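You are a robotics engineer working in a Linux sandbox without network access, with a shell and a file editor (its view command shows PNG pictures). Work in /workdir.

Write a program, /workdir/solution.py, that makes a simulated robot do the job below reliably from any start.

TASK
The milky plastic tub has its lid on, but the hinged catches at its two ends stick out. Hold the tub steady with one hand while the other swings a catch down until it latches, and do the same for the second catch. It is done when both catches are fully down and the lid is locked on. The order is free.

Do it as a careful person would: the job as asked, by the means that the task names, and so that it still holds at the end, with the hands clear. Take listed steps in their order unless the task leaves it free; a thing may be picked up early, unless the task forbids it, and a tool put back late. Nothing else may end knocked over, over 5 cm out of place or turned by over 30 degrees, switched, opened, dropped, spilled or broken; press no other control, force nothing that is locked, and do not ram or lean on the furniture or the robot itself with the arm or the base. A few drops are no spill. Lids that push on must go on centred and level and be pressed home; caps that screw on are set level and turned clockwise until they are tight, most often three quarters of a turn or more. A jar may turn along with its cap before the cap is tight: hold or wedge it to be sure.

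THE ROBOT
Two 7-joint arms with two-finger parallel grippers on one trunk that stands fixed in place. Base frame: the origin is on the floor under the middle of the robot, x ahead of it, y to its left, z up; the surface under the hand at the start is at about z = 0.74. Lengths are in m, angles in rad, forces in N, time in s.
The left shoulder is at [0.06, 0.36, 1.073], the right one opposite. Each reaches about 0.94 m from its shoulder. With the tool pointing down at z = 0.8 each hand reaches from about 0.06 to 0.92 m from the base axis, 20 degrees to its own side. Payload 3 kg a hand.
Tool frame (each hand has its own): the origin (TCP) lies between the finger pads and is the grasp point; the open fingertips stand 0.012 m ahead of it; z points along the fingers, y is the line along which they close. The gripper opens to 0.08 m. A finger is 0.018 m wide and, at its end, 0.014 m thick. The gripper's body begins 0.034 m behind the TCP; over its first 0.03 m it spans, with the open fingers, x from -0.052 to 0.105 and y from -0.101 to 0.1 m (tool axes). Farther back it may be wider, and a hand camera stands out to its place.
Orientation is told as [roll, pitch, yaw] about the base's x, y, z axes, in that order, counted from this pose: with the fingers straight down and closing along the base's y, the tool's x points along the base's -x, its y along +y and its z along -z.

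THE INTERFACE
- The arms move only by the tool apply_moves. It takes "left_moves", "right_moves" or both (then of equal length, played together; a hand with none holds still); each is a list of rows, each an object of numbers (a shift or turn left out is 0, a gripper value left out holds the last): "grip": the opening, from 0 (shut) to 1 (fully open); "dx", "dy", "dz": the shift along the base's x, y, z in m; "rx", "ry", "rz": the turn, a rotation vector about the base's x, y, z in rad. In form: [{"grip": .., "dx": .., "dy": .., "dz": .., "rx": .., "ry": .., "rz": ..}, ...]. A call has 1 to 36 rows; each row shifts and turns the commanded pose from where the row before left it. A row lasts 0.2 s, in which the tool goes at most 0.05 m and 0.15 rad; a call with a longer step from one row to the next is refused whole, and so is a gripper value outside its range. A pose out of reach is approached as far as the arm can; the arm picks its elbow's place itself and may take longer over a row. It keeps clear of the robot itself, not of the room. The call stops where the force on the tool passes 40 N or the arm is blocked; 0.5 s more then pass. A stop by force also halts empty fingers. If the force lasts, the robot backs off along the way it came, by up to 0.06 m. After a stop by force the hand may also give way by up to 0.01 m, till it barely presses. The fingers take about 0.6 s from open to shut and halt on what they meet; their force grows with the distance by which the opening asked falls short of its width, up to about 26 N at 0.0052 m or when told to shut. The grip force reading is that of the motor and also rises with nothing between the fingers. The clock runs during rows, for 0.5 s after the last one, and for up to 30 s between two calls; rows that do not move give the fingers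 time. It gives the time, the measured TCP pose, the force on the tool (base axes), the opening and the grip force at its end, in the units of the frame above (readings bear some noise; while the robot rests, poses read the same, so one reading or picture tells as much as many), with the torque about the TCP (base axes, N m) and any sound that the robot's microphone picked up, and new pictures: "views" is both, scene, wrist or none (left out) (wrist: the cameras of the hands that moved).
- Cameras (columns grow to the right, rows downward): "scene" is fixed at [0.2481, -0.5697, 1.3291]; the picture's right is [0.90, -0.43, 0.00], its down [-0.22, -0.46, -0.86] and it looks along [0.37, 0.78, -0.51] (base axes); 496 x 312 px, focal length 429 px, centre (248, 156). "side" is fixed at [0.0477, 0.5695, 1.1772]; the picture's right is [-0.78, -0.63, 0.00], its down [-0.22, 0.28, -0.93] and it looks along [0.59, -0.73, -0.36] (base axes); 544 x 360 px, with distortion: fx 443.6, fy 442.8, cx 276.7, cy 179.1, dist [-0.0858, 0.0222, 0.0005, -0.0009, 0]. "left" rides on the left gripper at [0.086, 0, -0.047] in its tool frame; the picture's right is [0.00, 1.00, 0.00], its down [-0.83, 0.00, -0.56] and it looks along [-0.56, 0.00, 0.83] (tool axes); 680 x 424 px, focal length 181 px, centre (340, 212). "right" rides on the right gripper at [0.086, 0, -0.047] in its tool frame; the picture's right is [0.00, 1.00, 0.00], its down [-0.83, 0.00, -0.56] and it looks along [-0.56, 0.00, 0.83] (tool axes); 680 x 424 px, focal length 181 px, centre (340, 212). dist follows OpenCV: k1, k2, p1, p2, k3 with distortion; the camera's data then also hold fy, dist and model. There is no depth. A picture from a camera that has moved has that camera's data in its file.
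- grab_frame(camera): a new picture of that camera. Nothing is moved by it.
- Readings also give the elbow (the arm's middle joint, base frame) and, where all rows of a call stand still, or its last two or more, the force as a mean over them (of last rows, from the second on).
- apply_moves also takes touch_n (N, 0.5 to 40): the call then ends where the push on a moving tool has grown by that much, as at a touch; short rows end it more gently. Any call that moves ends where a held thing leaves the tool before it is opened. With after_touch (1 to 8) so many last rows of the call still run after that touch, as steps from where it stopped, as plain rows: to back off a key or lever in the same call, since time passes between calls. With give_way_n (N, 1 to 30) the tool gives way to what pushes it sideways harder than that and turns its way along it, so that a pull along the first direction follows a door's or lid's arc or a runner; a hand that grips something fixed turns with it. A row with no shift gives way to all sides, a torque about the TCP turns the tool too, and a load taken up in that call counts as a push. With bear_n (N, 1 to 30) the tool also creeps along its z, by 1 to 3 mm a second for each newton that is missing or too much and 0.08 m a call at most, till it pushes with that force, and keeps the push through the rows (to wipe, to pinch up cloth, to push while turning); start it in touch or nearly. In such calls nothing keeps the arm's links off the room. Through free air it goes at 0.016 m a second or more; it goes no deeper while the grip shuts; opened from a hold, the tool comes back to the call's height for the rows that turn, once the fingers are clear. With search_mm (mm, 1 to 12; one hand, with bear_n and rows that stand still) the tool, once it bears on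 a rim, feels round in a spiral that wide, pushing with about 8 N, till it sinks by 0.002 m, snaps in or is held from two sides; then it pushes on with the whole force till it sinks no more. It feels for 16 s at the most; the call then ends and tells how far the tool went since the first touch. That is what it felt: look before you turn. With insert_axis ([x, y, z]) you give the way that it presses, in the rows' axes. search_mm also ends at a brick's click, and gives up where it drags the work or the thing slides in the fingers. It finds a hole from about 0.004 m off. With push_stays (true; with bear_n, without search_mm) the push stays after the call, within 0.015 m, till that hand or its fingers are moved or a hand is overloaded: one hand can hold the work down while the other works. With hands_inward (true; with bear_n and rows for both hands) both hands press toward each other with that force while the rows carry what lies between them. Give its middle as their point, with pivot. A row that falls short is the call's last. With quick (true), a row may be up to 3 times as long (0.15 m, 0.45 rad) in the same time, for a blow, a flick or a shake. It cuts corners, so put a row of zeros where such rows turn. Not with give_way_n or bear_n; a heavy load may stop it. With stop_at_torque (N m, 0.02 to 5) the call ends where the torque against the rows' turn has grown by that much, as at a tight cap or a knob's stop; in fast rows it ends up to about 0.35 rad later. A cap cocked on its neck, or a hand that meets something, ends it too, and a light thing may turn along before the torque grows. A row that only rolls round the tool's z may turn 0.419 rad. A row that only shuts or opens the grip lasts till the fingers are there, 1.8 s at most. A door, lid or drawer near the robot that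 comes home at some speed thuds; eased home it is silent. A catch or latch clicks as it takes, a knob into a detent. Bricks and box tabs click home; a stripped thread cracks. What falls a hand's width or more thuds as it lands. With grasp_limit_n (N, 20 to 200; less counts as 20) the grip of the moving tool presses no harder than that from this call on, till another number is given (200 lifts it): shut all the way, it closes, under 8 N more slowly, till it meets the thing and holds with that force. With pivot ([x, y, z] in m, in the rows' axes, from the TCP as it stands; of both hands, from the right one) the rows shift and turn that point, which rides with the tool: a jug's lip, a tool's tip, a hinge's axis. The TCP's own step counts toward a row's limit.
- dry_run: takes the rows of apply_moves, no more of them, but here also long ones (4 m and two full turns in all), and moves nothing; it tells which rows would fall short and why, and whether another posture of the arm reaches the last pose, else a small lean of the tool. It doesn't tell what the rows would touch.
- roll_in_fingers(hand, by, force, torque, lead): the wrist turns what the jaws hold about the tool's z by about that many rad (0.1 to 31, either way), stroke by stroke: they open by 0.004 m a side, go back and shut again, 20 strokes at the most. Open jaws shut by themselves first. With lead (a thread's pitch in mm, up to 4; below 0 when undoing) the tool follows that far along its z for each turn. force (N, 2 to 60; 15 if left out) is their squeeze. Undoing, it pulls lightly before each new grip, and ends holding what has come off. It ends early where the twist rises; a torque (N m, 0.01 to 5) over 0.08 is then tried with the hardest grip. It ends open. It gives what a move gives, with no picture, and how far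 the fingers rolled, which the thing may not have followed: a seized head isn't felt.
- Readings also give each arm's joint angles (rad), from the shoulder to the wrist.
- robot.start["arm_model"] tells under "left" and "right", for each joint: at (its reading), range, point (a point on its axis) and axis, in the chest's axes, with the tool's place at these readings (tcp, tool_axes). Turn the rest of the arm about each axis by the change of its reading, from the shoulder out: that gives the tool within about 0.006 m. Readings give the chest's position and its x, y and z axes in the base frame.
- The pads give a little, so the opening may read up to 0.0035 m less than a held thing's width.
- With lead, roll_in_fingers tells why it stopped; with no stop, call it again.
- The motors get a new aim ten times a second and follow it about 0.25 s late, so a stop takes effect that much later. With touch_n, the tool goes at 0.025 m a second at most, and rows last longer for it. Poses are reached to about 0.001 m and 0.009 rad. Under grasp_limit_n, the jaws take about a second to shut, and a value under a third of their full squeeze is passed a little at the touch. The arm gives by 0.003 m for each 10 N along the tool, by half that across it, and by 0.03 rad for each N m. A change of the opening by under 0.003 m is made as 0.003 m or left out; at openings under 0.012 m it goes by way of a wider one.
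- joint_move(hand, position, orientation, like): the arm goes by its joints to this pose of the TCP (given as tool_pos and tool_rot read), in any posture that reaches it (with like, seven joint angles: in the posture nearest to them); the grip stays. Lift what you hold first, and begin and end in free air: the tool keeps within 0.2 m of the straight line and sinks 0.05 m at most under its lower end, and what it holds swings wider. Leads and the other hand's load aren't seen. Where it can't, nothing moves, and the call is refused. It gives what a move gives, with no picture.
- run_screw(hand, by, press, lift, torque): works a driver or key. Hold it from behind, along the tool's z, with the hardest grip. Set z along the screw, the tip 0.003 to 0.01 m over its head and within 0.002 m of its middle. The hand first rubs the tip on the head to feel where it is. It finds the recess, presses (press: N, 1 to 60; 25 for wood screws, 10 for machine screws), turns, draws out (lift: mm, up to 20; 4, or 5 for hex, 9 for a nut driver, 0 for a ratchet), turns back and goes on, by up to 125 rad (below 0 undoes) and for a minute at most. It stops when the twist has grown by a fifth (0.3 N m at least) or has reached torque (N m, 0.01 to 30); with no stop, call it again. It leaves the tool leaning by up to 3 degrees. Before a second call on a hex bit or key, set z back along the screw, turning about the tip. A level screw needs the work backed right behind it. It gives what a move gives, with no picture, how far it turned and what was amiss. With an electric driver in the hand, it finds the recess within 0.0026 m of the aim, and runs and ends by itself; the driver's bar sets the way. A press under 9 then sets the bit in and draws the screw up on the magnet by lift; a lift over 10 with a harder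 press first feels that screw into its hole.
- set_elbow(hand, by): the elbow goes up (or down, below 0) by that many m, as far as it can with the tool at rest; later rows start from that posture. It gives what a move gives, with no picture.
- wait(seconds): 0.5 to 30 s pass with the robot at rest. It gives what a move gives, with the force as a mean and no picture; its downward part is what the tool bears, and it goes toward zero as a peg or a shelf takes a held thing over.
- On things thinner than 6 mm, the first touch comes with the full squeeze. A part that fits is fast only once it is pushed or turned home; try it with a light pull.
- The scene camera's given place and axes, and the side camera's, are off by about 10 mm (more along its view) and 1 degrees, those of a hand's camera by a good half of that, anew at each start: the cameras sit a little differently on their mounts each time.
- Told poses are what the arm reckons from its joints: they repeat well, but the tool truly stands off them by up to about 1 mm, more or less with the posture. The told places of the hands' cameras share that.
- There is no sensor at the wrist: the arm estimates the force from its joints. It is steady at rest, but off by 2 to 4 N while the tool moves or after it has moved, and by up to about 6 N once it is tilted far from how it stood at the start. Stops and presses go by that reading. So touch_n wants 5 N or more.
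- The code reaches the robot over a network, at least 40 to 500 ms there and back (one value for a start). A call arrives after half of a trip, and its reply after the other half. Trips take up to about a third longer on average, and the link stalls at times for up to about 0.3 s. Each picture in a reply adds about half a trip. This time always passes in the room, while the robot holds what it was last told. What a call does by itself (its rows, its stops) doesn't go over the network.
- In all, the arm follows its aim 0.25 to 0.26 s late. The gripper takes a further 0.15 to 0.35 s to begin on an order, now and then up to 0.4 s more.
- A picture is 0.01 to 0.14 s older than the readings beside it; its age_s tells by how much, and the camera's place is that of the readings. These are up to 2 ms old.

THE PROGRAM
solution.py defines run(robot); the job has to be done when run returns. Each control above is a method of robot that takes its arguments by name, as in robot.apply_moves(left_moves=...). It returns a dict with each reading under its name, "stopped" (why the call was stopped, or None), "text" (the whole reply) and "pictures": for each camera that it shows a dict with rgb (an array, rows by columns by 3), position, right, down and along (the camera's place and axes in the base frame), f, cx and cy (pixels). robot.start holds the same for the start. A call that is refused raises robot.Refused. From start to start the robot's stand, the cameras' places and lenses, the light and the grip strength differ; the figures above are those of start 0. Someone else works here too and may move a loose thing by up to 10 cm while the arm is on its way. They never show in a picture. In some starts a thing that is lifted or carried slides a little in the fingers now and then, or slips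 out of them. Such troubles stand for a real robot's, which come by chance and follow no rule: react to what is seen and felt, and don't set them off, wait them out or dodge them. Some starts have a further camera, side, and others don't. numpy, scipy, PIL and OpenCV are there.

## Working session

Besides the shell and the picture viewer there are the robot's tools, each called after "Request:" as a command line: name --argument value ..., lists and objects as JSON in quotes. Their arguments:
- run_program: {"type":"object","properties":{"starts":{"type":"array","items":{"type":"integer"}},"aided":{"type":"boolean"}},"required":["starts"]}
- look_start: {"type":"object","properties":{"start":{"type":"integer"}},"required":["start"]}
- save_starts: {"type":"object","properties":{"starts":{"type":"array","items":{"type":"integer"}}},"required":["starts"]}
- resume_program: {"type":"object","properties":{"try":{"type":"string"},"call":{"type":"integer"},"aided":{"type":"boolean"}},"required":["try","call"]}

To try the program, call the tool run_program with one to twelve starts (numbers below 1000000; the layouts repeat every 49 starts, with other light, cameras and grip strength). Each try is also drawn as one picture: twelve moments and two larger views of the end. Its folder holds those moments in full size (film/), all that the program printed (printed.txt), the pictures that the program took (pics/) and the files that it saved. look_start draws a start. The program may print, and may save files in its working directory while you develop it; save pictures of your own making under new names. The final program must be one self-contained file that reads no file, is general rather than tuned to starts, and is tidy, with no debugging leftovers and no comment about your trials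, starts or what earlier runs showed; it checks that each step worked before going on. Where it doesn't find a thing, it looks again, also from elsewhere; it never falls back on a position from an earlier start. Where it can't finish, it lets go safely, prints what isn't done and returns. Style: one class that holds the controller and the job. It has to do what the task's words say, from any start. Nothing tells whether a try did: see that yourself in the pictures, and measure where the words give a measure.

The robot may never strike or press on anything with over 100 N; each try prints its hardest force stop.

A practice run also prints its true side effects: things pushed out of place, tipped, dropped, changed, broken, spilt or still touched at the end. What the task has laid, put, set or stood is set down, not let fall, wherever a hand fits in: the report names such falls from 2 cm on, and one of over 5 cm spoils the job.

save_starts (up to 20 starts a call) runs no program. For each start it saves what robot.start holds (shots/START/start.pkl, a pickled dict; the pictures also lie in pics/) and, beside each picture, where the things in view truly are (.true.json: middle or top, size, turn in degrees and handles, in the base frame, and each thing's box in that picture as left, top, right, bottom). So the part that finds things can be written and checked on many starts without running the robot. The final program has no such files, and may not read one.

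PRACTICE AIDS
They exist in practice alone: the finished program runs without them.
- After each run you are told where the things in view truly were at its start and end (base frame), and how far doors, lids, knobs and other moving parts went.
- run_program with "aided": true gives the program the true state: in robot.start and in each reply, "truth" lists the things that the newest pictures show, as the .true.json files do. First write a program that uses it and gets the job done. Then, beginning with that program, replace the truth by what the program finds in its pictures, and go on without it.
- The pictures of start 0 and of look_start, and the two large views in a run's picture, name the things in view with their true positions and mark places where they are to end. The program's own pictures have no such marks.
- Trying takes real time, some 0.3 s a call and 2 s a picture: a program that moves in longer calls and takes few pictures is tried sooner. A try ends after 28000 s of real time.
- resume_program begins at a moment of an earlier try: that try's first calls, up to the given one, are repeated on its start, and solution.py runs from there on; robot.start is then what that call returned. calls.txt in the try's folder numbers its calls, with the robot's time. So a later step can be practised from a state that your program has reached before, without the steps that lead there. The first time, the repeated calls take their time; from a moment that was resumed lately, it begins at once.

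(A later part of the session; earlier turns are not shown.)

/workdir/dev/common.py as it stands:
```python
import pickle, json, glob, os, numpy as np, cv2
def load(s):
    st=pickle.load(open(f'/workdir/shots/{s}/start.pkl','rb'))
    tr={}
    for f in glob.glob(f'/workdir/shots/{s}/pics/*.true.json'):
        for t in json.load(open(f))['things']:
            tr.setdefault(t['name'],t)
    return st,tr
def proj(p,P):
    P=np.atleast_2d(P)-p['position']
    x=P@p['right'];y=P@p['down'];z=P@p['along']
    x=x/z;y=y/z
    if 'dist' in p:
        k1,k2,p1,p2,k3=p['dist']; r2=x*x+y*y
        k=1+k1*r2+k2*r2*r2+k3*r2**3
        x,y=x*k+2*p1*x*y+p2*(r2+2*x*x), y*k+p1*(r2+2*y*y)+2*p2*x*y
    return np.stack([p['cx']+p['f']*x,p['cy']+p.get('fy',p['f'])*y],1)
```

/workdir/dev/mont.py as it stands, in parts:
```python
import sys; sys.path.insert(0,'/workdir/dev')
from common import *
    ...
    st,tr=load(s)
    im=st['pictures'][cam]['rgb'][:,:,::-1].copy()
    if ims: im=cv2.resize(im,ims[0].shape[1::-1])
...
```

View /workdir/v/m_scene.png

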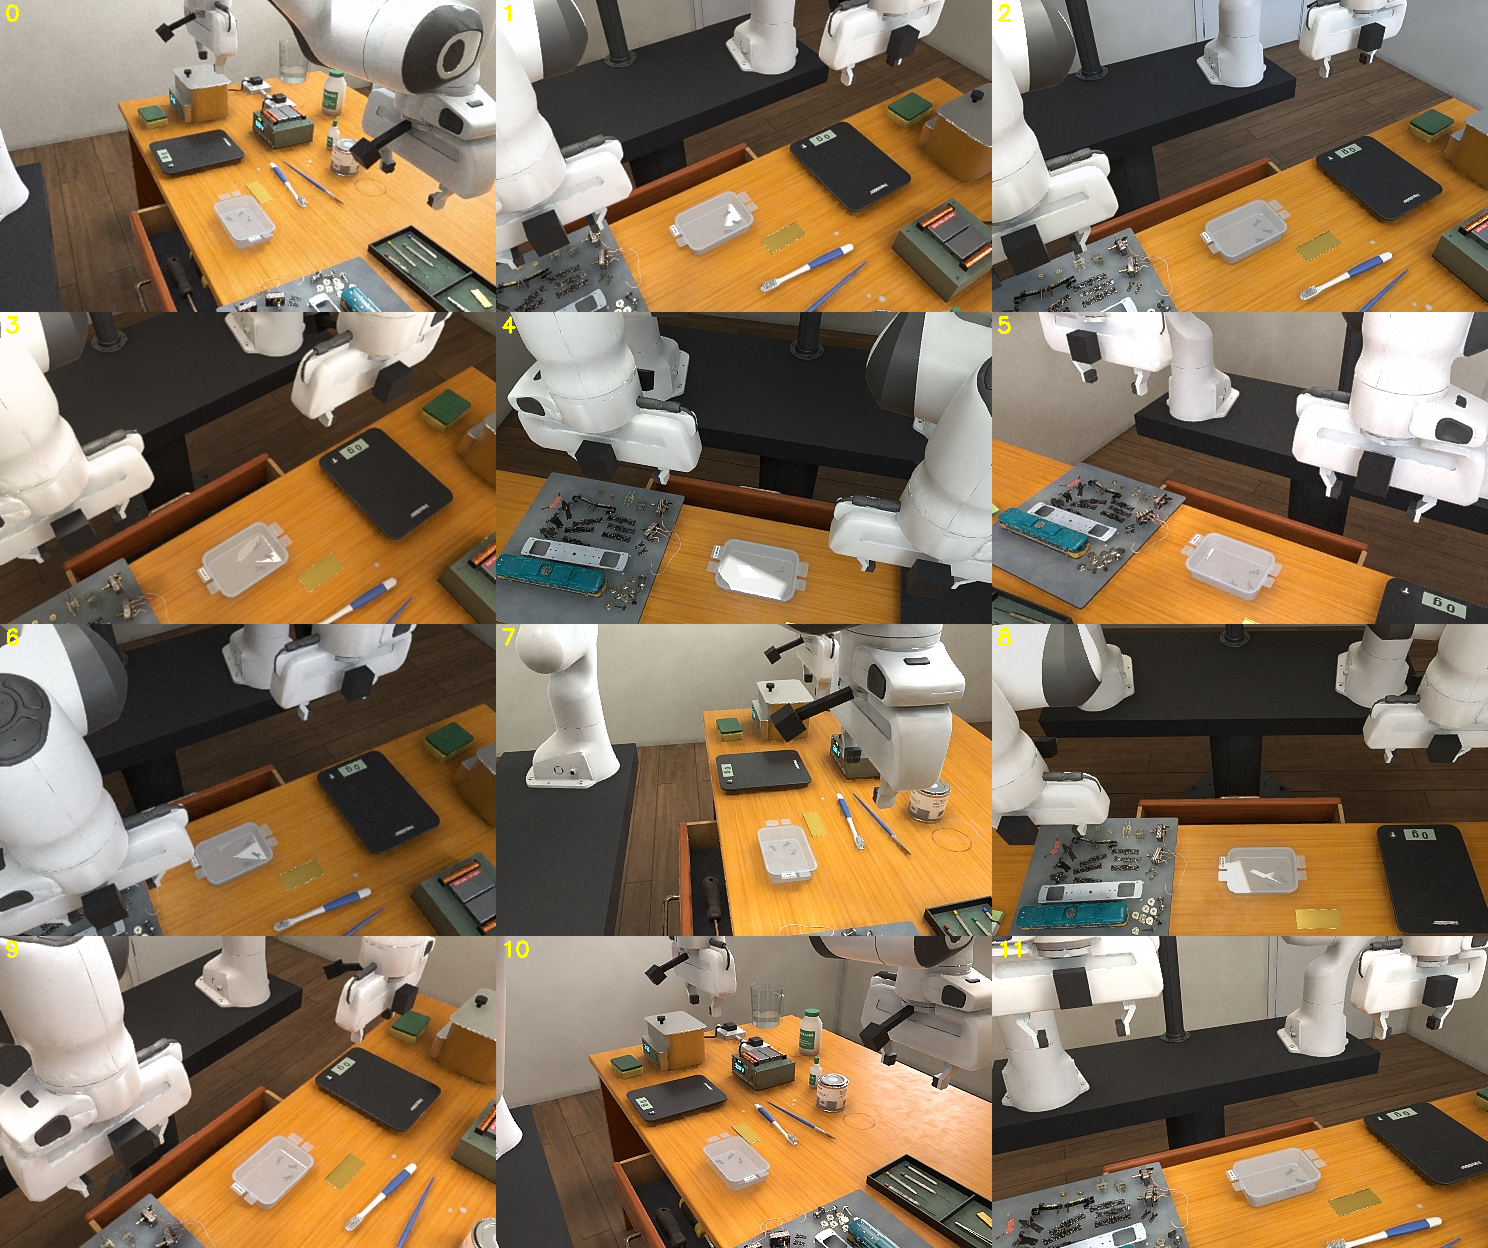

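View /workdir/v/m_left.png

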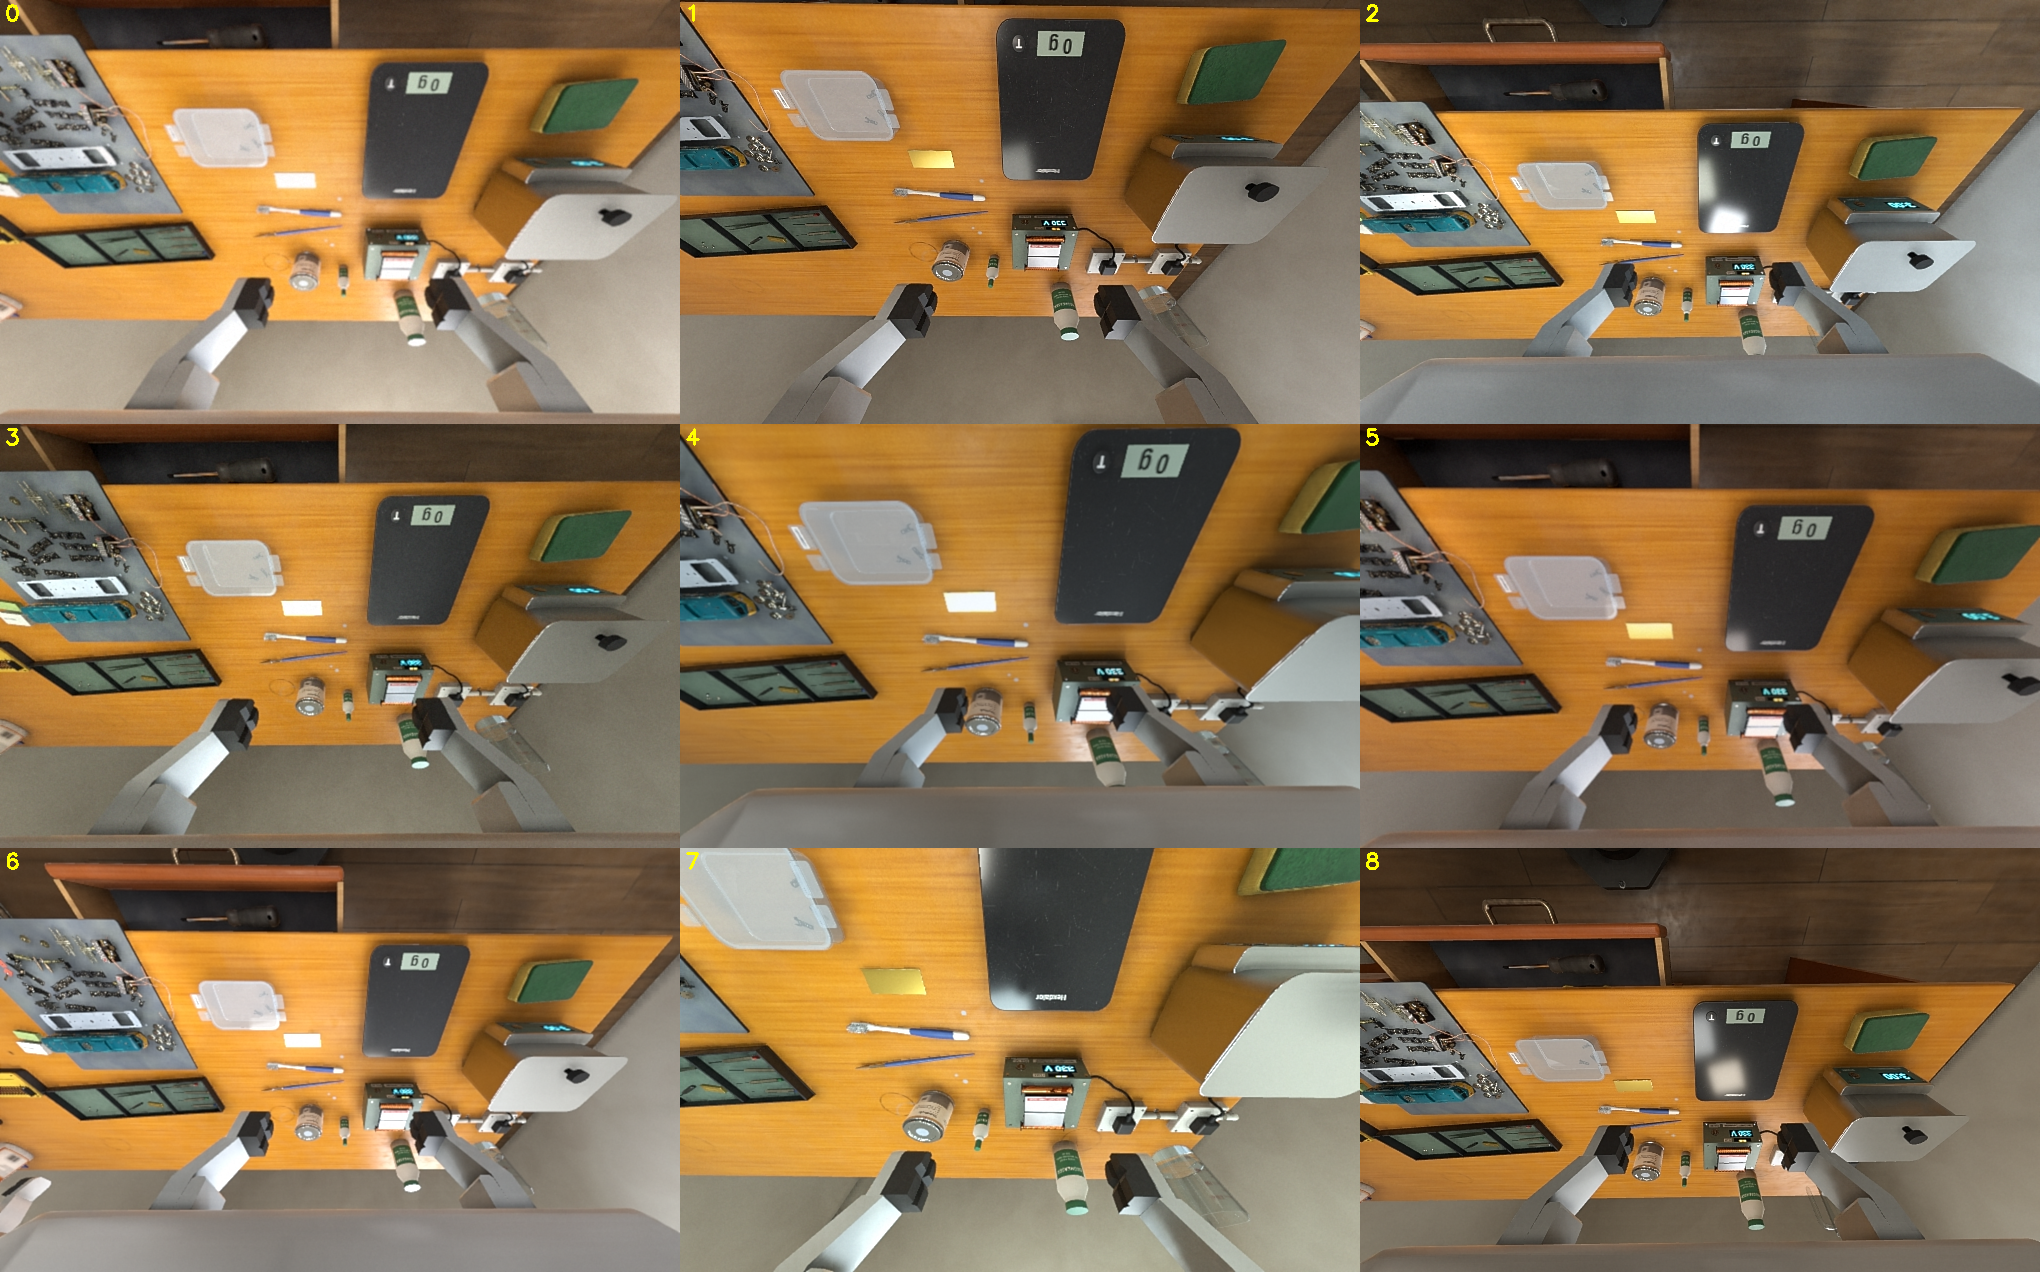

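```bash
cd /workdir; python3 -c "
import sys; sys.path.insert(0,'dev')
from common import *
np.set_printoptions(precision=3,suppress=True)
R0=np.diag([-1,1,-1.])
for s in range(40):
    st,tr=load(s)
    o=''
    for h in ('left','right'):
        p=st['pictures'][h]
        o+=f\" {h} {R0@(p['position']-st[h+'_tool_pos'])} tilt {np.degrees(np.arctan2(p['along'][0],-p['along'][2])):.0f} f {p['f']} {p['rgb'].shape[:2]} {'dist' in p}\"
    p=st['pictures']['scene']
    print(s,o,p['position'],p['f'],'dist' in p)
"
cat > dev/crops.py <<'E'
import sys; sys.path.insert(0,'/workdir/dev')
from common import *
cam=sys.argv[1]; ims=[]
for s in map(int,sys.argv[2:]):
    st,tr=load(s); p=st['pictures'][cam]
    c=proj(p,tr['milky spares tub']['centre'])[0]
    im=cv2.getRectSubPix(p['rgb'][:,:,::-1].copy(),(150,100),tuple(map(float,c)))
    im=cv2.resize(im,None,fx=4,fy=4,interpolation=cv2.INTER_CUBIC)
    cv2.putText(im,str(s),(5,20),0,0.7,(0,255,255),2); ims.append(im)
cv2.imwrite('/workdir/v/crop.png',np.vstack([np.hstack(ims[i:i+3]) for i in range(0,len(ims),3)]))
E
python3 dev/crops.py side 0 1 2 3 4 5 6 7 8
```

```text
0  left [ 0.085 -0.    -0.048] tilt 34 f 180.9 (424, 680) False right [ 0.086 -0.001 -0.046] tilt 34 f 180.9 (424, 680) False [ 0.248 -0.57   1.329] 428.6 False
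1  left [ 0.086 -0.001 -0.048] tilt 34 f 180.9 (424, 680) False right [ 0.086  0.001 -0.046] tilt 34 f 180.9 (424, 680) False [ 0.9   -0.244  1.427] 428.6 False
2  left [ 0.085  0.001 -0.048] tilt 34 f 180.9 (424, 680) False right [ 0.085 -0.    -0.046] tilt 34 f 180.9 (424, 680) False [ 1.012 -0.25   1.376] 428.6 False
3  left [ 0.086 -0.    -0.048] tilt 34 f 180.9 (424, 680) False right [ 0.085  0.    -0.044] tilt 34 f 180.9 (424, 680) False [ 0.787 -0.225  1.471] 428.6 False
4  left [ 0.085  0.001 -0.048] tilt 34 f 180.9 (424, 680) False right [ 0.085 -0.001 -0.046] tilt 34 f 180.9 (424, 680) False [0.798 0.042 1.44 ] 428.6 False
5  left [ 0.086  0.    -0.048] tilt 34 f 180.9 (424, 680) False right [ 0.085  0.001 -0.046] tilt 34 f 180.9 (424, 680) False [0.945 0.232 1.289] 428.6 False
6  left [ 0.087 -0.001 -0.048] tilt 34 f 180.9 (424, 680) False right [ 0.086  0.    -0.046] tilt 34 f 180.9 (424, 680) False [ 0.879 -0.084  1.486] 428.6 False
7  left [ 0.085 -0.    -0.048] tilt 34 f 180.9 (424, 680) False right [ 0.086 -0.    -0.046] tilt 34 f 180.9 (424, 680) False [ 0.325 -0.647  1.292] 428.6 False
8  left [ 0.085 -0.    -0.048] tilt 34 f 180.9 (424, 680) False right [ 0.086 -0.    -0.046] tilt 34 f 180.9 (424, 680) False [ 0.916 -0.006  1.527] 428.6 False
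9  left [ 0.085  0.    -0.048] tilt 34 f 180.9 (424, 680) False right [ 0.086 -0.001 -0.046] tilt 34 f 180.9 (424, 680) False [ 0.814 -0.4    1.372] 428.6 False
10  left [ 0.086  0.    -0.048] tilt 34 f 180.9 (424, 680) False right [ 0.085  0.    -0.046] tilt 34 f 180.9 (424, 680) False [ 0.15  -0.6    1.282] 428.6 False
11  left [ 0.086 -0.001 -0.048] tilt 34 f 180.9 (424, 680) False right [ 0.086  0.    -0.046] tilt 34 f 180.9 (424, 680) False [ 1.013 -0.247  1.246] 428.6 False
12  left [ 0.085 -0.    -0.048] tilt 34 f 180.9 (424, 680) False right [ 0.086  0.    -0.047] tilt 34 f 180.9 (424, 680) False [0.863 0.396 1.456] 428.6 False
13  left [ 0.085 -0.    -0.048] tilt 34 f 180.9 (424, 680) False right [ 0.085 -0.001 -0.046] tilt 34 f 180.9 (424, 680) False [0.939 0.146 1.435] 428.6 False
14  left [ 0.086 -0.001 -0.048] tilt 34 f 180.9 (424, 680) False right [ 0.087  0.    -0.046] tilt 34 f 180.9 (424, 680) False [ 0.888 -0.05   1.468] 428.6 False
15  left [ 0.086 -0.    -0.048] tilt 34 f 180.9 (424, 680) False right [ 0.086  0.001 -0.047] tilt 34 f 180.9 (424, 680) False [ 0.813 -0.436  1.3  ] 428.6 False
16  left [ 0.086 -0.    -0.048] tilt 34 f 180.9 (424, 680) False right [ 0.087  0.    -0.046] tilt 34 f 180.9 (424, 680) False [1.008 0.022 1.438] 428.6 False
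17  left [ 0.085  0.    -0.048] tilt 34 f 180.9 (424, 680) False right [ 0.086 -0.    -0.046] tilt 34 f 180.9 (424, 680) False [ 0.142 -0.504  1.293] 428.6 False
18  left [ 0.086  0.    -0.048] tilt 34 f 180.9 (424, 680) False right [ 0.086  0.001 -0.046] tilt 34 f 180.9 (424, 680) False [ 1.095 -0.034  1.749] 428.6 False
19  left [ 0.086  0.    -0.048] tilt 34 f 180.9 (424, 680) False right [ 0.085  0.001 -0.047] tilt 34 f 180.9 (424, 680) False [0.135 0.525 1.284] 428.6 False
20  left [ 0.086  0.    -0.049] tilt 34 f 180.9 (424, 680) False right [ 0.086  0.001 -0.046] tilt 34 f 180.9 (424, 680) False [0.948 0.228 1.406] 428.6 False
21  left [ 0.086 -0.001 -0.048] tilt 34 f 180.9 (424, 680) False right [ 0.087  0.    -0.046] tilt 34 f 180.9 (424, 680) False [0.952 0.34  1.269] 428.6 False
22  left [ 0.086 -0.001 -0.048] tilt 34 f 180.9 (424, 680) False right [ 0.087  0.    -0.046] tilt 34 f 180.9 (424, 680) False [ 1.016 -0.09   1.326] 428.6 False
23  left [ 0.085  0.001 -0.048] tilt 34 f 180.9 (424, 680) False right [ 0.085  0.    -0.046] tilt 34 f 180.9 (424, 680) False [ 1.049 -0.172  1.757] 428.6 False
24  left [ 0.086  0.001 -0.048] tilt 34 f 180.9 (424, 680) False right [ 0.085 -0.    -0.046] tilt 34 f 180.9 (424, 680) False [0.978 0.213 1.419] 428.6 False
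25  left [ 0.087 -0.    -0.048] tilt 34 f 180.9 (424, 680) False right [ 0.086  0.001 -0.046] tilt 34 f 180.9 (424, 680) False [ 1.025 -0.056  1.377] 428.6 False
26  left [ 0.086  0.001 -0.048] tilt 34 f 180.9 (424, 680) False right [ 0.085 -0.    -0.046] tilt 34 f 180.9 (424, 680) False [1.052 0.058 1.372] 428.6 False
27  left [ 0.085 -0.    -0.048] tilt 34 f 180.9 (424, 680) False right [ 0.086 -0.    -0.046] tilt 34 f 180.9 (424, 680) False [ 0.861 -0.04   1.419] 428.6 False
28  left [ 0.086  0.    -0.048] tilt 34 f 180.9 (424, 680) False right [ 0.085  0.001 -0.046] tilt 34 f 180.9 (424, 680) False [ 0.943 -0.374  1.368] 428.6 False
29  left [ 0.086 -0.001 -0.048] tilt 34 f 180.9 (424, 680) False right [ 0.086  0.    -0.046] tilt 34 f 180.9 (424, 680) False [ 0.251 -0.659  1.29 ] 428.6 False
30  left [ 0.086 -0.    -0.048] tilt 34 f 180.9 (424, 680) False right [ 0.086 -0.    -0.046] tilt 34 f 180.9 (424, 680) False [0.928 0.09  1.484] 428.6 False
31  left [ 0.086 -0.    -0.048] tilt 34 f 180.9 (424, 680) False right [ 0.086  0.001 -0.046] tilt 34 f 180.9 (424, 680) False [ 0.049 -0.618  1.374] 428.6 False
32  left [ 0.086  0.001 -0.048] tilt 34 f 180.9 (424, 680) False right [ 0.085 -0.001 -0.046] tilt 34 f 180.9 (424, 680) False [0.927 0.117 1.472] 428.6 False
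33  left [ 0.086 -0.    -0.048] tilt 34 f 180.9 (424, 680) False right [ 0.086  0.001 -0.046] tilt 34 f 180.9 (424, 680) False [ 1.044 -0.051  1.327] 428.6 False
34  left [ 0.085  0.    -0.048] tilt 34 f 180.9 (424, 680) False right [ 0.086 -0.001 -0.046] tilt 34 f 180.9 (424, 680) False [ 0.885 -0.013  1.517] 428.6 False
35  left [ 0.085 -0.    -0.048] tilt 34 f 180.9 (424, 680) False right [ 0.088 -0.001 -0.045] tilt 34 f 180.9 (424, 680) False [1.032 0.003 1.397] 428.6 False
36  left [ 0.086  0.001 -0.048] tilt 34 f 180.9 (424, 680) False right [ 0.085 -0.    -0.046] tilt 34 f 180.9 (424, 680) False [ 1.006 -0.176  1.274] 428.6 False
37  left [ 0.086 -0.001 -0.048] tilt 34 f 180.9 (424, 680) False right [ 0.086  0.    -0.046] tilt 34 f 180.9 (424, 680) False [0.837 0.123 1.509] 428.6 False
38  left [ 0.085 -0.    -0.048] tilt 34 f 180.9 (424, 680) False right [ 0.087 -0.    -0.046] tilt 34 f 180.9 (424, 680) False [ 0.757 -0.268  1.46 ] 428.6 False
39  left [ 0.086  0.001 -0.048] tilt 34 f 180.9 (424, 680) False right [ 0.085  0.    -0.046] tilt 34 f 180.9 (424, 680) False [ 1.045 -0.079  1.309] 428.6 False
```

View /workdir/v/crop.png

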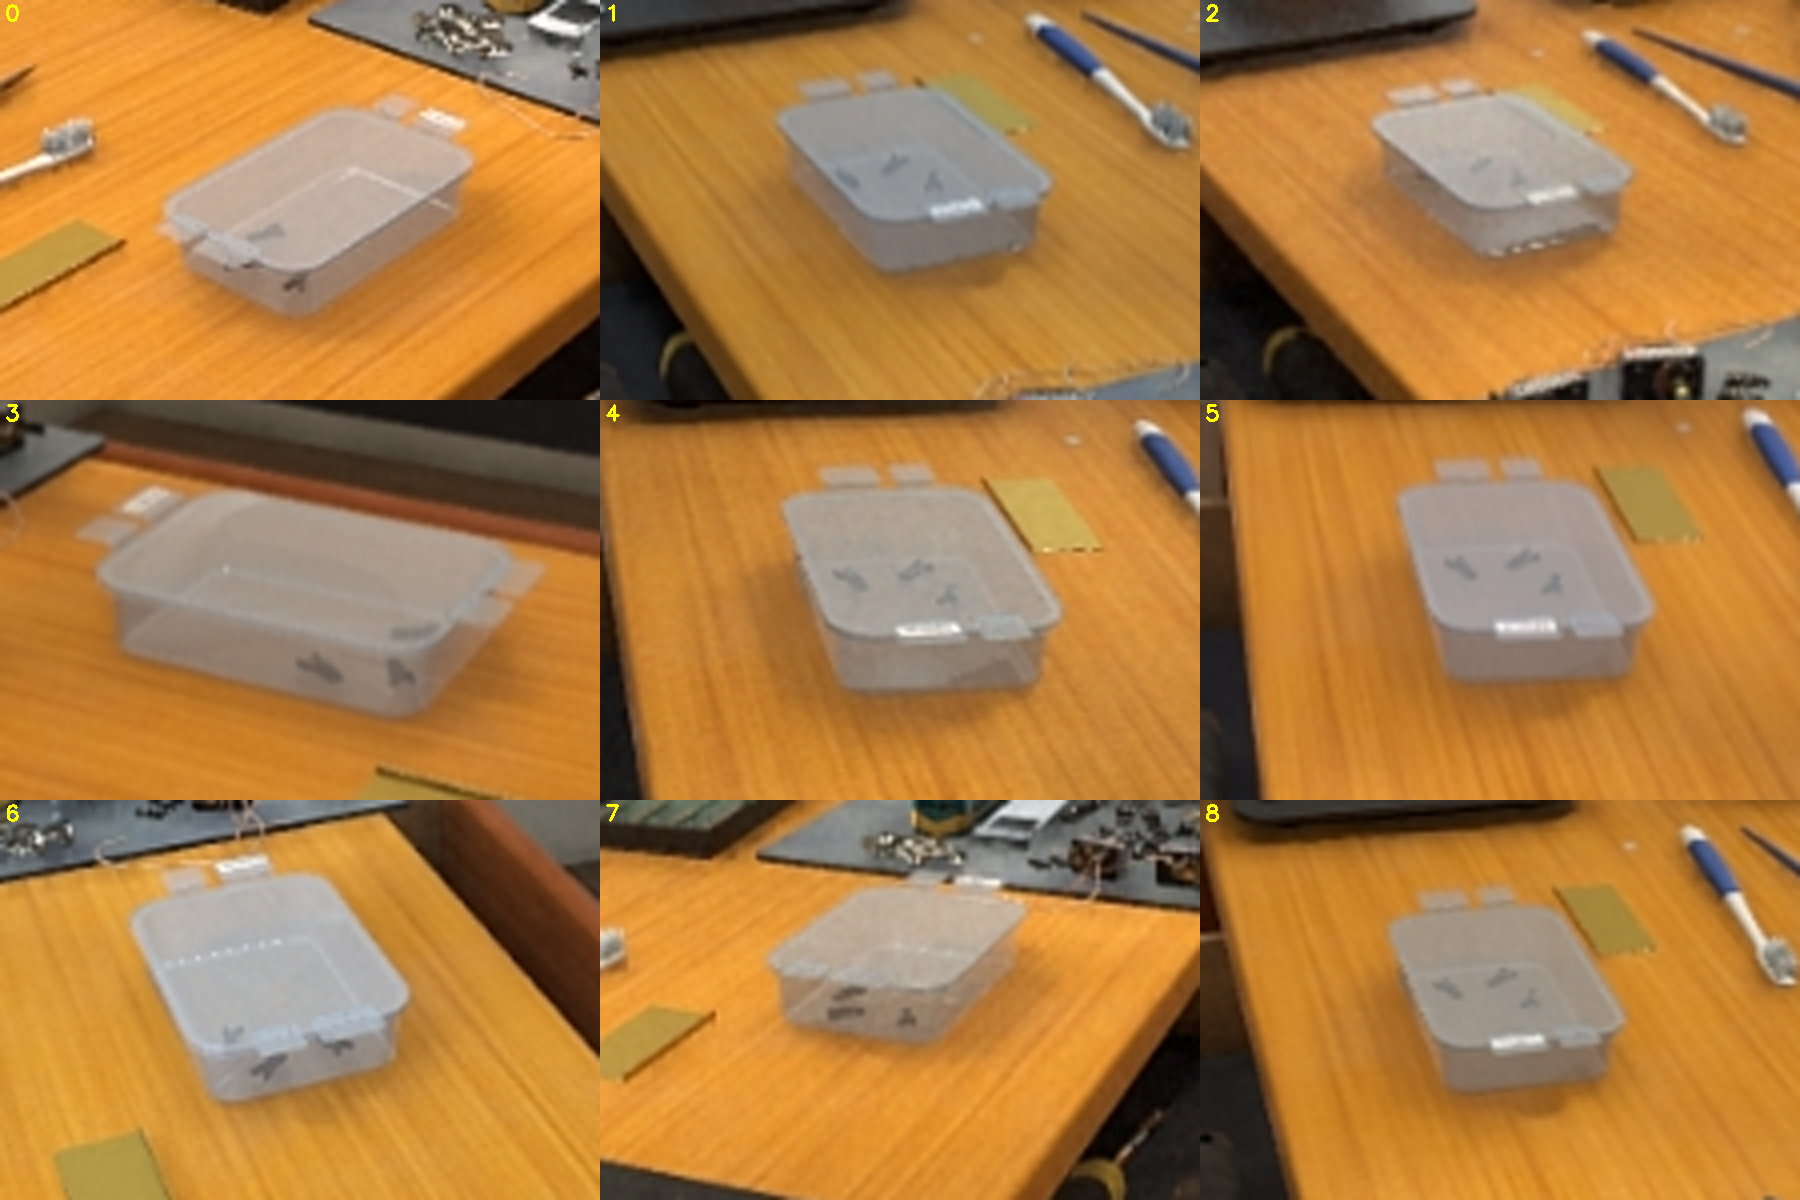

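```bash
cd /workdir; cat > solution.py <<'E'
import numpy as np, pickle
from scipy.spatial.transform import Rotation as Rot
R0=np.diag([-1.,1,-1])
def ori(rpy): return Rot.from_euler('xyz',rpy).as_matrix()@R0
def tool(yaw,tilt):
    return Rot.from_euler('z',yaw).as_matrix()@Rot.from_euler('y',-tilt).as_matrix()@R0
class C:
    def __init__(s,robot):
        s.r=robot; s.last=robot.start; s.log=[]
    def pose(s,h): return np.array(s.last[h+'_tool_pos']),ori(s.last[h+'_tool_rot'])
    def rows(s,goals,step=0.03,turn=0.12,n=1):
        d={}
        for h,(p,R,g) in goals.items():
            p0,Ra=s.pose(h); dp=np.array(p)-p0; rv=Rot.from_matrix(R@Ra.T).as_rotvec(); d[h]=(dp,rv,g)
            n=max(n,int(np.ceil(np.linalg.norm(dp)/step)),int(np.ceil(np.linalg.norm(rv)/turn)))
        out={}
        for h,(dp,rv,g) in d.items():
            row=dict(zip(('dx','dy','dz','rx','ry','rz'),map(float,np.r_[dp,rv]/n)))
            if g is not None: row['grip']=g
            out[h+'_moves']=[dict(row) for _ in range(n)]
        return out
    def go(s,goals,step=0.03,**kw):
        s.last=s.r.apply_moves(**s.rows(goals,step),**kw)
        s.log.append(s.last)
        print('GO',{h:np.round(g[0],4).tolist() for h,g in goals.items()}); print(s.last['text'])
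        return s.last
def run(robot):
    c=C(robot)
    tub=[t for t in robot.start['truth'] if t['name']=='milky spares tub'][0]
    X,Y,_=tub['centre']
    print([m for m in dir(robot) if not m.startswith('_')])
    h=np.pi/2
    c.go({'left':([X,Y+0.12,0.92],tool(-h,0),1),'right':([X,Y-0.12,0.92],tool(h,0),1)},views='both')
    print(c.last.keys())
    c.go({'left':([X,Y+0.08,0.83],tool(-h,0.2),0),'right':([X,Y-0.08,0.83],tool(h,0.2),0)},views='both')
    for tl in (0,0.1,0.2,0.3):
      for d in (0.06,0.05,0.04,0.03):
        r=robot.dry_run(**c.rows({'left':([X,Y+d,0.8],tool(-h,tl),0),'right':([X,Y-d,0.8],tool(h,tl),0)}))
        print('DRY',tl,d,r['text'])
    c.go({'left':([X,Y+0.11,0.79],tool(-h,0.3),1),'right':([X,Y-0.11,0.79],tool(h,0.3),1)},views='both')
    c.go({'left':([X,Y+0.11,0.9],tool(-h,0.),1),'right':([X,Y-0.25,0.95],tool(h,0.),1)})
    c.go({'left':([X+0.02,Y+0.07,0.81],tool(0,0.),1)},views='wrist')
    c.go({'left':([X+0.02,Y,0.81],tool(0,0.),1)},views='wrist')
    c.go({'left':([X+0.09,Y,0.83],tool(0,-0.4),1)},views='wrist')
    c.go({'left':([X,Y-0.02,0.81],tool(-h,0),1)},views='wrist')
    pickle.dump(c.log,open('log.pkl','wb'))
E
```

```text
(no output)
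```

Request:
run_program --starts '[0]' --aided true

```text
start 0: the program ran to its end; ended at 23 s after 24 calls; force stops 0; side effects: none; picture: runs/003_start0/film.png
truly, at the start (base frame, m): milky spares tub middle [0.53, 0.05, 0.755], turned -90.0 degrees; right catch of the spares tub middle [0.529, -0.021, 0.775], turned to 90.0 degrees (shut 0.0, open 90.0); left catch of the spares tub middle [0.529, 0.121, 0.775], turned to 90.0 degrees (shut 0.0, open 90.0); locomotive body shell middle [0.611, -0.29, 0.761], turned -89.0 degrees; plain wheel middle [0.634, -0.179, 0.746], turned -70.0 degrees; plain wheel middle [0.615, -0.169, 0.748], turned -42.0 degrees; geared axle middle [0.634, -0.156, 0.748], turned -5.0 degrees; insulated wheel middle [0.606, -0.183, 0.746], turned -38.0 degrees; plain wheel middle [0.611, -0.169, 0.746], turned -90.0 degrees; wheel on axle middle [0.608, -0.141, 0.749], turned -115.0 degrees; insulated wheel middle [0.617, -0.156, 0.746], turned -31.0 degrees; locomotive floor plate middle [0.564, -0.27, 0.75], turned -88.0 degrees; insulated wheel middle [0.595, -0.165, 0.746], turned -80.0 degrees; insulated wheel middle [0.599, -0.151, 0.746], turned -65.0 degrees; wheelset middle [0.586, -0.137, 0.752], turned -71.0 degrees; insulated wheel middle [0.581, -0.157, 0.746], turned -75.0 degrees
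truly, at the end (base frame, m): milky spares tub middle [0.53, 0.05, 0.755], turned -90.0 degrees; right catch of the spares tub middle [0.529, -0.021, 0.775], turned to 90.0 degrees (shut 0.0, open 90.0); left catch of the spares tub middle [0.529, 0.121, 0.775], turned to 90.0 degrees (shut 0.0, open 90.0); spares tub lid middle [0.53, 0.05, 0.771], turned -90.0 degrees; spare coupler middle [0.551, 0.067, 0.744], turned 65.0 degrees; spare coupler middle [0.513, 0.085, 0.744], turned -70.0 degrees; spare coupler middle [0.541, 0.091, 0.744], turned -145.0 degrees; tool drawer middle [0.516, 0.01, 0.653], slid to 0.085 (shut 0.0, open 0.32); brass cover plate middle [0.615, 0.15, 0.742], turned -90.0 degrees; motor lead middle [0.522, -0.116, 0.745]; motor lead middle [0.486, -0.127, 0.749]; motor lead middle [0.478, -0.131, 0.756]; wheelset middle [0.586, -0.137, 0.752], turned -71.0 degrees; flat screwdriver middle [0.44, 0.01, 0.647], turned -92.0 degrees; open-frame motor middle [0.493, -0.152, 0.755], turned -109.0 degrees; coupler middle [0.531, -0.159, 0.746], turned -43.0 degrees
truly, parts that move: right catch of the spares tub turns from 0 (shut) to 90 (open) degrees: 90 at the start, 90 to 90 on the way, 90 at the end; left catch of the spares tub turns from 0 (shut) to 90 (open) degrees: 90 at the start, 90 to 90 on the way, 90 at the end; motor worm turns from 0 (shut) to 360 (open) degrees: 0 at the start, 0 to 0 on the way, 0 at the end; tool drawer slides from 0 (shut) to 320 (open) mm: 85 at the start, 85 to 85 on the way, 85 at the end
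xes: [[1.0, 0.0, 0.0], [0.0, 1.0, 0.0001], [0.0, -0.0001, 1.0]]
GO {'left': [0.55, 0.05, 0.81]}
clock: 17.5
left_tool_pos: [0.55, 0.0501, 0.8102]
left_tool_rot: [0.0, -0.003, -0.002]
left_force: [0.4, 1.6, 0.4]
left_ft_torque: [-0.29, 0.21, 0.0]
left_finger_gap: 0.08
left_grasp_force: 0.1
left_joint angles: [0.6, 0.513, -0.035, 2.103, 0.03, 0.524, 0.543]
left_elbow: [0.249, 0.2339, 1.3079]
right_tool_pos: [0.5299, -0.2001, 0.95]
right_tool_rot: [0.004, 0.005, 1.564]
right_force: [-0.5, -0.8, -0.4]
right_ft_torque: [0.07, 0.04, 0.09]
right_finger_gap: 0.08
right_grasp_force: 0.1
right_joint angles: [-0.12, 0.028, 0.449, 2.381, -0.024, 0.74, -1.218]
right_elbow: [0.147, -0.3339, 1.3871]
left joints allow a turn about the tool's z of: [4.887, -2.094]
chest position: [0.0001, 0.0002, 1.0729]
chest axes: [[1.0, 0.0, 0.0], [0.0, 1.0, -0.0001], [0.0, 0.0001, 1.0]]
GO {'left': [0.62, 0.05, 0.83]}
clock: 19.3
left_tool_pos: [0.62, 0.0503, 0.829]
left_tool_rot: [-0.005, 0.405, -0.002]
left_force: [-2.6, 0.7, -0.2]
left_ft_torque: [-0.13, -0.37, -0.02]
left_finger_gap: 0.08
left_grasp_force: 0.1
left_joint angles: [0.445, 0.794, 0.014, 1.477, 0.178, 1.241, 0.367]
left_elbow: [0.3151, 0.2371, 1.2361]
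right_tool_pos: [0.5301, -0.2004, 0.9499]
right_tool_rot: [0.002, 0.005, 1.564]
right_force: [-1.8, -0.5, -1.2]
right_ft_torque: [0.14, -0.15, 0.06]
right_finger_gap: 0.08
right_grasp_force: 0.1
right_joint angles: [-0.12, 0.028, 0.449, 2.382, -0.024, 0.74, -1.218]
right_elbow: [0.147, -0.3339, 1.3871]
left joints allow a turn about the tool's z of: [4.538, -1.92]
chest position: [0.0002, 0.0002, 1.0729]
chest axes: [[1.0, 0.0, 0.0], [0.0, 1.0, -0.0001], [0.0, 0.0001, 1.0]]
GO {'left': [0.53, 0.03, 0.81]}
clock: 22.9
left_tool_pos: [0.5313, 0.0309, 0.8104]
left_tool_rot: [0.0, 0.0, -1.569]
left_force: [0.0, 0.4, -0.4]
left_ft_torque: [-0.02, -0.07, -0.08]
left_finger_gap: 0.08
left_grasp_force: 0.0
left_joint angles: [0.358, 0.52, 0.239, 2.114, -0.234, 0.531, -0.799]
left_elbow: [0.265, 0.262, 1.3071]
right_tool_pos: [0.5299, -0.2003, 0.9499]
right_tool_rot: [0.004, 0.005, 1.564]
right_force: [-2.1, 0.8, -2.9]
right_ft_torque: [0.05, -0.18, 0.14]
right_finger_gap: 0.08
right_grasp_force: 0.1
right_joint angles: [-0.12, 0.028, 0.449, 2.382, -0.024, 0.74, -1.218]
right_elbow: [0.147, -0.3339, 1.3871]
left joints allow a turn about the tool's z of: [3.316, -3.665]
chest position: [0.0001, 0.0002, 1.0729]
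chest axes: [[1.0, 0.0, 0.0], [0.0, 1.0, -0.0001], [0.0, 0.0001, 1.0]]
```

```bash
cd /workdir; ls -R runs/003_start0; cat runs/003_start0/calls.txt | cut -c1-200; head -150 runs/003_start0/printed.txt | grep -v chest | cut -c1-400
```

```text
runs/003_start0:
calls.txt
film
film.png
log.pkl
pics
printed.txt
solution.py

runs/003_start0/film:
00_0s.png
01_3s.png
02_3s.png
03_5s.png
04_5s.png
05_10s.png
06_10s.png
07_16s.png
08_16s.png
09_23s.png
10_23s.png
11_23s.png

runs/003_start0/pics:
000_left.json
000_left.png
000_right.json
000_right.png
000_scene.json
000_scene.png
000_side.json
000_side.png
001_left.json
001_left.png
001_right.json
001_right.png
001_scene.json
001_scene.png
002_left.json
002_left.png
002_right.json
002_right.png
002_scene.json
002_scene.png
019_left.json
019_left.png
019_right.json
019_right.png
019_scene.json
019_scene.png
021_left.json
021_left.png
023_left.json
023_left.png
024_left.json
024_left.png
025_left.json
025_left.png
1 3.4 s apply_moves
2 5.2 s apply_moves
3 5.7 s dry_run
4 5.8 s dry_run
5 6.0 s dry_run
6 6.2 s dry_run
7 6.4 s dry_run
8 6.5 s dry_run
9 6.7 s dry_run
10 6.9 s dry_run
11 7.1 s dry_run
12 7.2 s dry_run
13 7.4 s dry_run
14 7.6 s dry_run
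15 7.8 s dry_run
16 7.9 s dry_run
17 8.2 s dry_run
18 8.3 s dry_run
19 9.9 s apply_moves
20 12.7 s apply_moves
21 16.2 s apply_moves
22 17.5 s apply_moves
23 19.3 s apply_moves
24 22.9 s apply_moves
['Refused', 'start']
GO {'left': [0.53, 0.17, 0.92], 'right': [0.53, -0.07, 0.92]}
clock: 3.4
left_tool_pos: [0.531, 0.1697, 0.9199]
left_tool_rot: [-0.002, 0.001, -1.569]
left_force: [0.4, 0.9, 0.8]
left_ft_torque: [-0.16, -0.01, 0.04]
left_finger_gap: 0.08
left_grasp_force: 0.0
left_joint angles: [0.202, 0.115, 0.182, 2.36, -0.035, 0.67, -1.159]
left_elbow: [0.1719, 0.3219, 1.3781]
right_tool_pos: [0.5301, -0.0691, 0.92]
right_tool_rot: [-0.005, 0.0, 1.571]
right_force: [0.4, -2.2, -1.1]
right_ft_torque: [0.31, 0.06, -0.01]
right_finger_gap: 0.08
right_grasp_force: 0.1
right_joint angles: [0.199, 0.239, 0.358, 2.203, -0.131, 0.716, -0.925]
right_elbow: [0.201, -0.3021, 1.3621]
left joints allow a turn about the tool's z of: [2.443, -3.316]
right joints allow a turn about the tool's z of: [3.142, -3.316]
GO {'left': [0.53, 0.13, 0.83], 'right': [0.53, -0.03, 0.83]}
clock: 5.2
left_tool_pos: [0.5297, 0.1302, 0.8295]
left_tool_rot: [0.003, -0.197, -1.569]
left_force: [-0.3, 1.5, 1.5]
left_ft_torque: [-0.26, -0.15, -0.09]
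left_finger_gap: 0.0
left_grasp_force: 20.5
left_joint angles: [0.138, 0.358, 0.291, 2.367, 0.227, 0.36, -1.37]
left_elbow: [0.2401, 0.3109, 1.341]
right_tool_pos: [0.5302, -0.0307, 0.8296]
right_tool_rot: [0.005, -0.202, 1.569]
right_force: [-0.4, -1.3, -1.1]
right_ft_torque: [0.24, -0.04, 0.06]
right_finger_gap: 0.0
right_grasp_force: 15.8
right_joint angles: [0.157, 0.482, 0.415, 2.204, -0.026, 0.394, -1.025]
right_elbow: [0.265, -0.2941, 1.318]
left joints allow a turn about the tool's z of: [3.142, -3.84]
right joints allow a turn about the tool's z of: [3.665, -3.316]
DRY 0 0.06 every row is in reach
DRY 0 0.05 every row is in reach
DRY 0 0.04 left hand would fall short: row 2 (row 2: the arm would meet the other arm; short by 0.014 m and 0.052 rad; another posture of the arm reaches the last pose)
DRY 0 0.03 left hand would fall short: row 2 (row 2: the arm would meet the other arm; short by 0.02 m and 0.07 rad; another posture of the arm reaches the last pose)
right hand would fall short: row 2 (row 2: the arm would meet the other arm; short by 0.009 m and 0.035 rad; another posture of the arm reaches the last pose)
DRY 0.1 0.06 every row is in reach
DRY 0.1 0.05 every row is in reach
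DRY 0.1 0.04 every row is in reach
DRY 0.1 0.03 every row is in reach
DRY 0.2 0.06 every row is in reach
DRY 0.2 0.05 every row is in reach
DRY 0.2 0.04 every row is in reach
DRY 0.2 0.03 every row is in reach
DRY 0.3 0.06 every row is in reach
DRY 0.3 0.05 every row is in reach
DRY 0.3 0.04 every row is in reach
DRY 0.3 0.03 every row is in reach
GO {'left': [0.53, 0.16, 0.79], 'right': [0.53, -0.06, 0.79]}
clock: 9.9
left_tool_pos: [0.5302, 0.1609, 0.7906]
left_tool_rot: [0.002, -0.305, -1.573]
left_force: [-0.9, 1.6, 0.5]
left_ft_torque: [-0.18, -0.11, -0.07]
left_finger_gap: 0.08
left_grasp_force: 0.0
left_joint angles: [-0.089, 0.471, 0.449, 2.386, 0.389, 0.246, -1.641]
left_elbow: [0.2721, 0.3431, 1.3209]
right_tool_pos: [0.5299, -0.0596, 0.7898]
right_tool_rot: [-0.003, -0.302, 1.574]
right_force: [-0.2, -2.5, -1.6]
right_ft_torque: [0.46, 0.13, 0.1]
right_finger_gap: 0.08
right_grasp_force: 0.0
right_joint angles: [0.0, 0.579, 0.503, 2.267, 0.031, 0.227, -1.189]
right_elbow: [0.294, -0.3198, 1.298]
left joints allow a turn about the tool's z of: [3.142, -4.189]
right joints allow a turn about the tool's z of: [4.014, -3.316]
GO {'left': [0.53, 0.16, 0.9], 'right': [0.53, -0.2, 0.95]}
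clock: 12.7
left_tool_pos: [0.5297, 0.1592, 0.8996]
left_tool_rot: [-0.002, -0.002, -1.576]
left_force: [-0.9, 0.8, -1.2]
left_ft_torque: [-0.17, -0.12, -0.11]
left_finger_gap: 0.08
left_grasp_force: 0.0
left_joint angles: [0.213, 0.168, 0.187, 2.358, -0.049, 0.621, -1.138]
left_elbow: [0.1859, 0.317, 1.3711]
right_tool_pos: [0.5297, -0.2005, 0.9502]
right_tool_rot: [0.002, 0.005, 1.564]
right_force: [0.1, -1.3, -0.7]
right_ft_torque: [0.14, 0.13, 0.12]
right_finger_gap: 0.08
right_grasp_force: 0.0
right_joint angles: [-0.12, 0.026, 0.449, 2.382, -0.023, 0.74, -1.218]
right_elbow: [0.146, -0.334, 1.3869]
left joints allow a turn about the tool's z of: [2.618, -3.316]
right joints allow a turn about the tool's z of: [3.142, -2.269]
GO {'left': [0.55, 0.12, 0.81]}
clock: 16.2
left_tool_pos: [0.5507, 0.12, 0.8099]
left_tool_rot: [0.003, 0.001, 0.005]
left_force: [-0.7, 2.5, 0.4]
left_ft_torque: [-0.21, -0.07, -0.01]
left_finger_gap: 0.08
left_grasp_force: 0.2
left_joint angles: [0.511, 0.449, -0.052, 2.222, 0.044, 0.475, 0.429]
left_elbow: [0.2461, 0.2599, 1.322]
right_tool_pos: [0.53, -0.2001, 0.95]
right_tool_rot: [0.004, 0.005, 1.564]
right_force: [-1.0, -0.3, -1.3]
right_ft_torque: [0.07, 0.03, 0.1]
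right_finger_gap: 0.08
right_grasp_force: 0.1
right_joint angles: [-0.12, 0.028, 0.449, 2.381, -0.024, 0.74, -1.218]
right_elbow: [0.147, -0.3339, 1.3871]
left joints allow a turn about the tool's z of: [4.712, -2.269]
GO {'left': [0.55, 0.05, 0.81]}
clock: 17.5
left_tool_pos: [0.55, 0.0501, 0.8102]
left_tool_rot: [0.0, -0.003, -0.002]
left_force: [0.4, 1.6, 0.4]
left_ft_torque: [-0.29, 0.21, 0.0]
left_finger_gap: 0.08
left_grasp_force: 0.1
left_joint angles: [0.6, 0.513, -0.035, 2.103, 0.03, 0.524, 0.543]
left_elbow: [0.249, 0.2339, 1.3079]
right_tool_pos: [0.5299, -0.2001, 0.95]
right_tool_rot: [0.004, 0.005, 1.564]
right_force: [-0.5, -0.8, -0.4]
right_ft_torque: [0.07, 0.04, 0.09]
right_finger_gap: 0.08
right_grasp_force: 0.1
right_joint angles: [-0.12, 0.028, 0.449, 2.381, -0.024, 0.74, -1.218]
right_elbow: [0.147, -0.3339, 1.3871]
left joints allow a turn about the tool's z of: [4.887, -2.094]
GO {'left': [0.62, 0.05, 0.83]}
```

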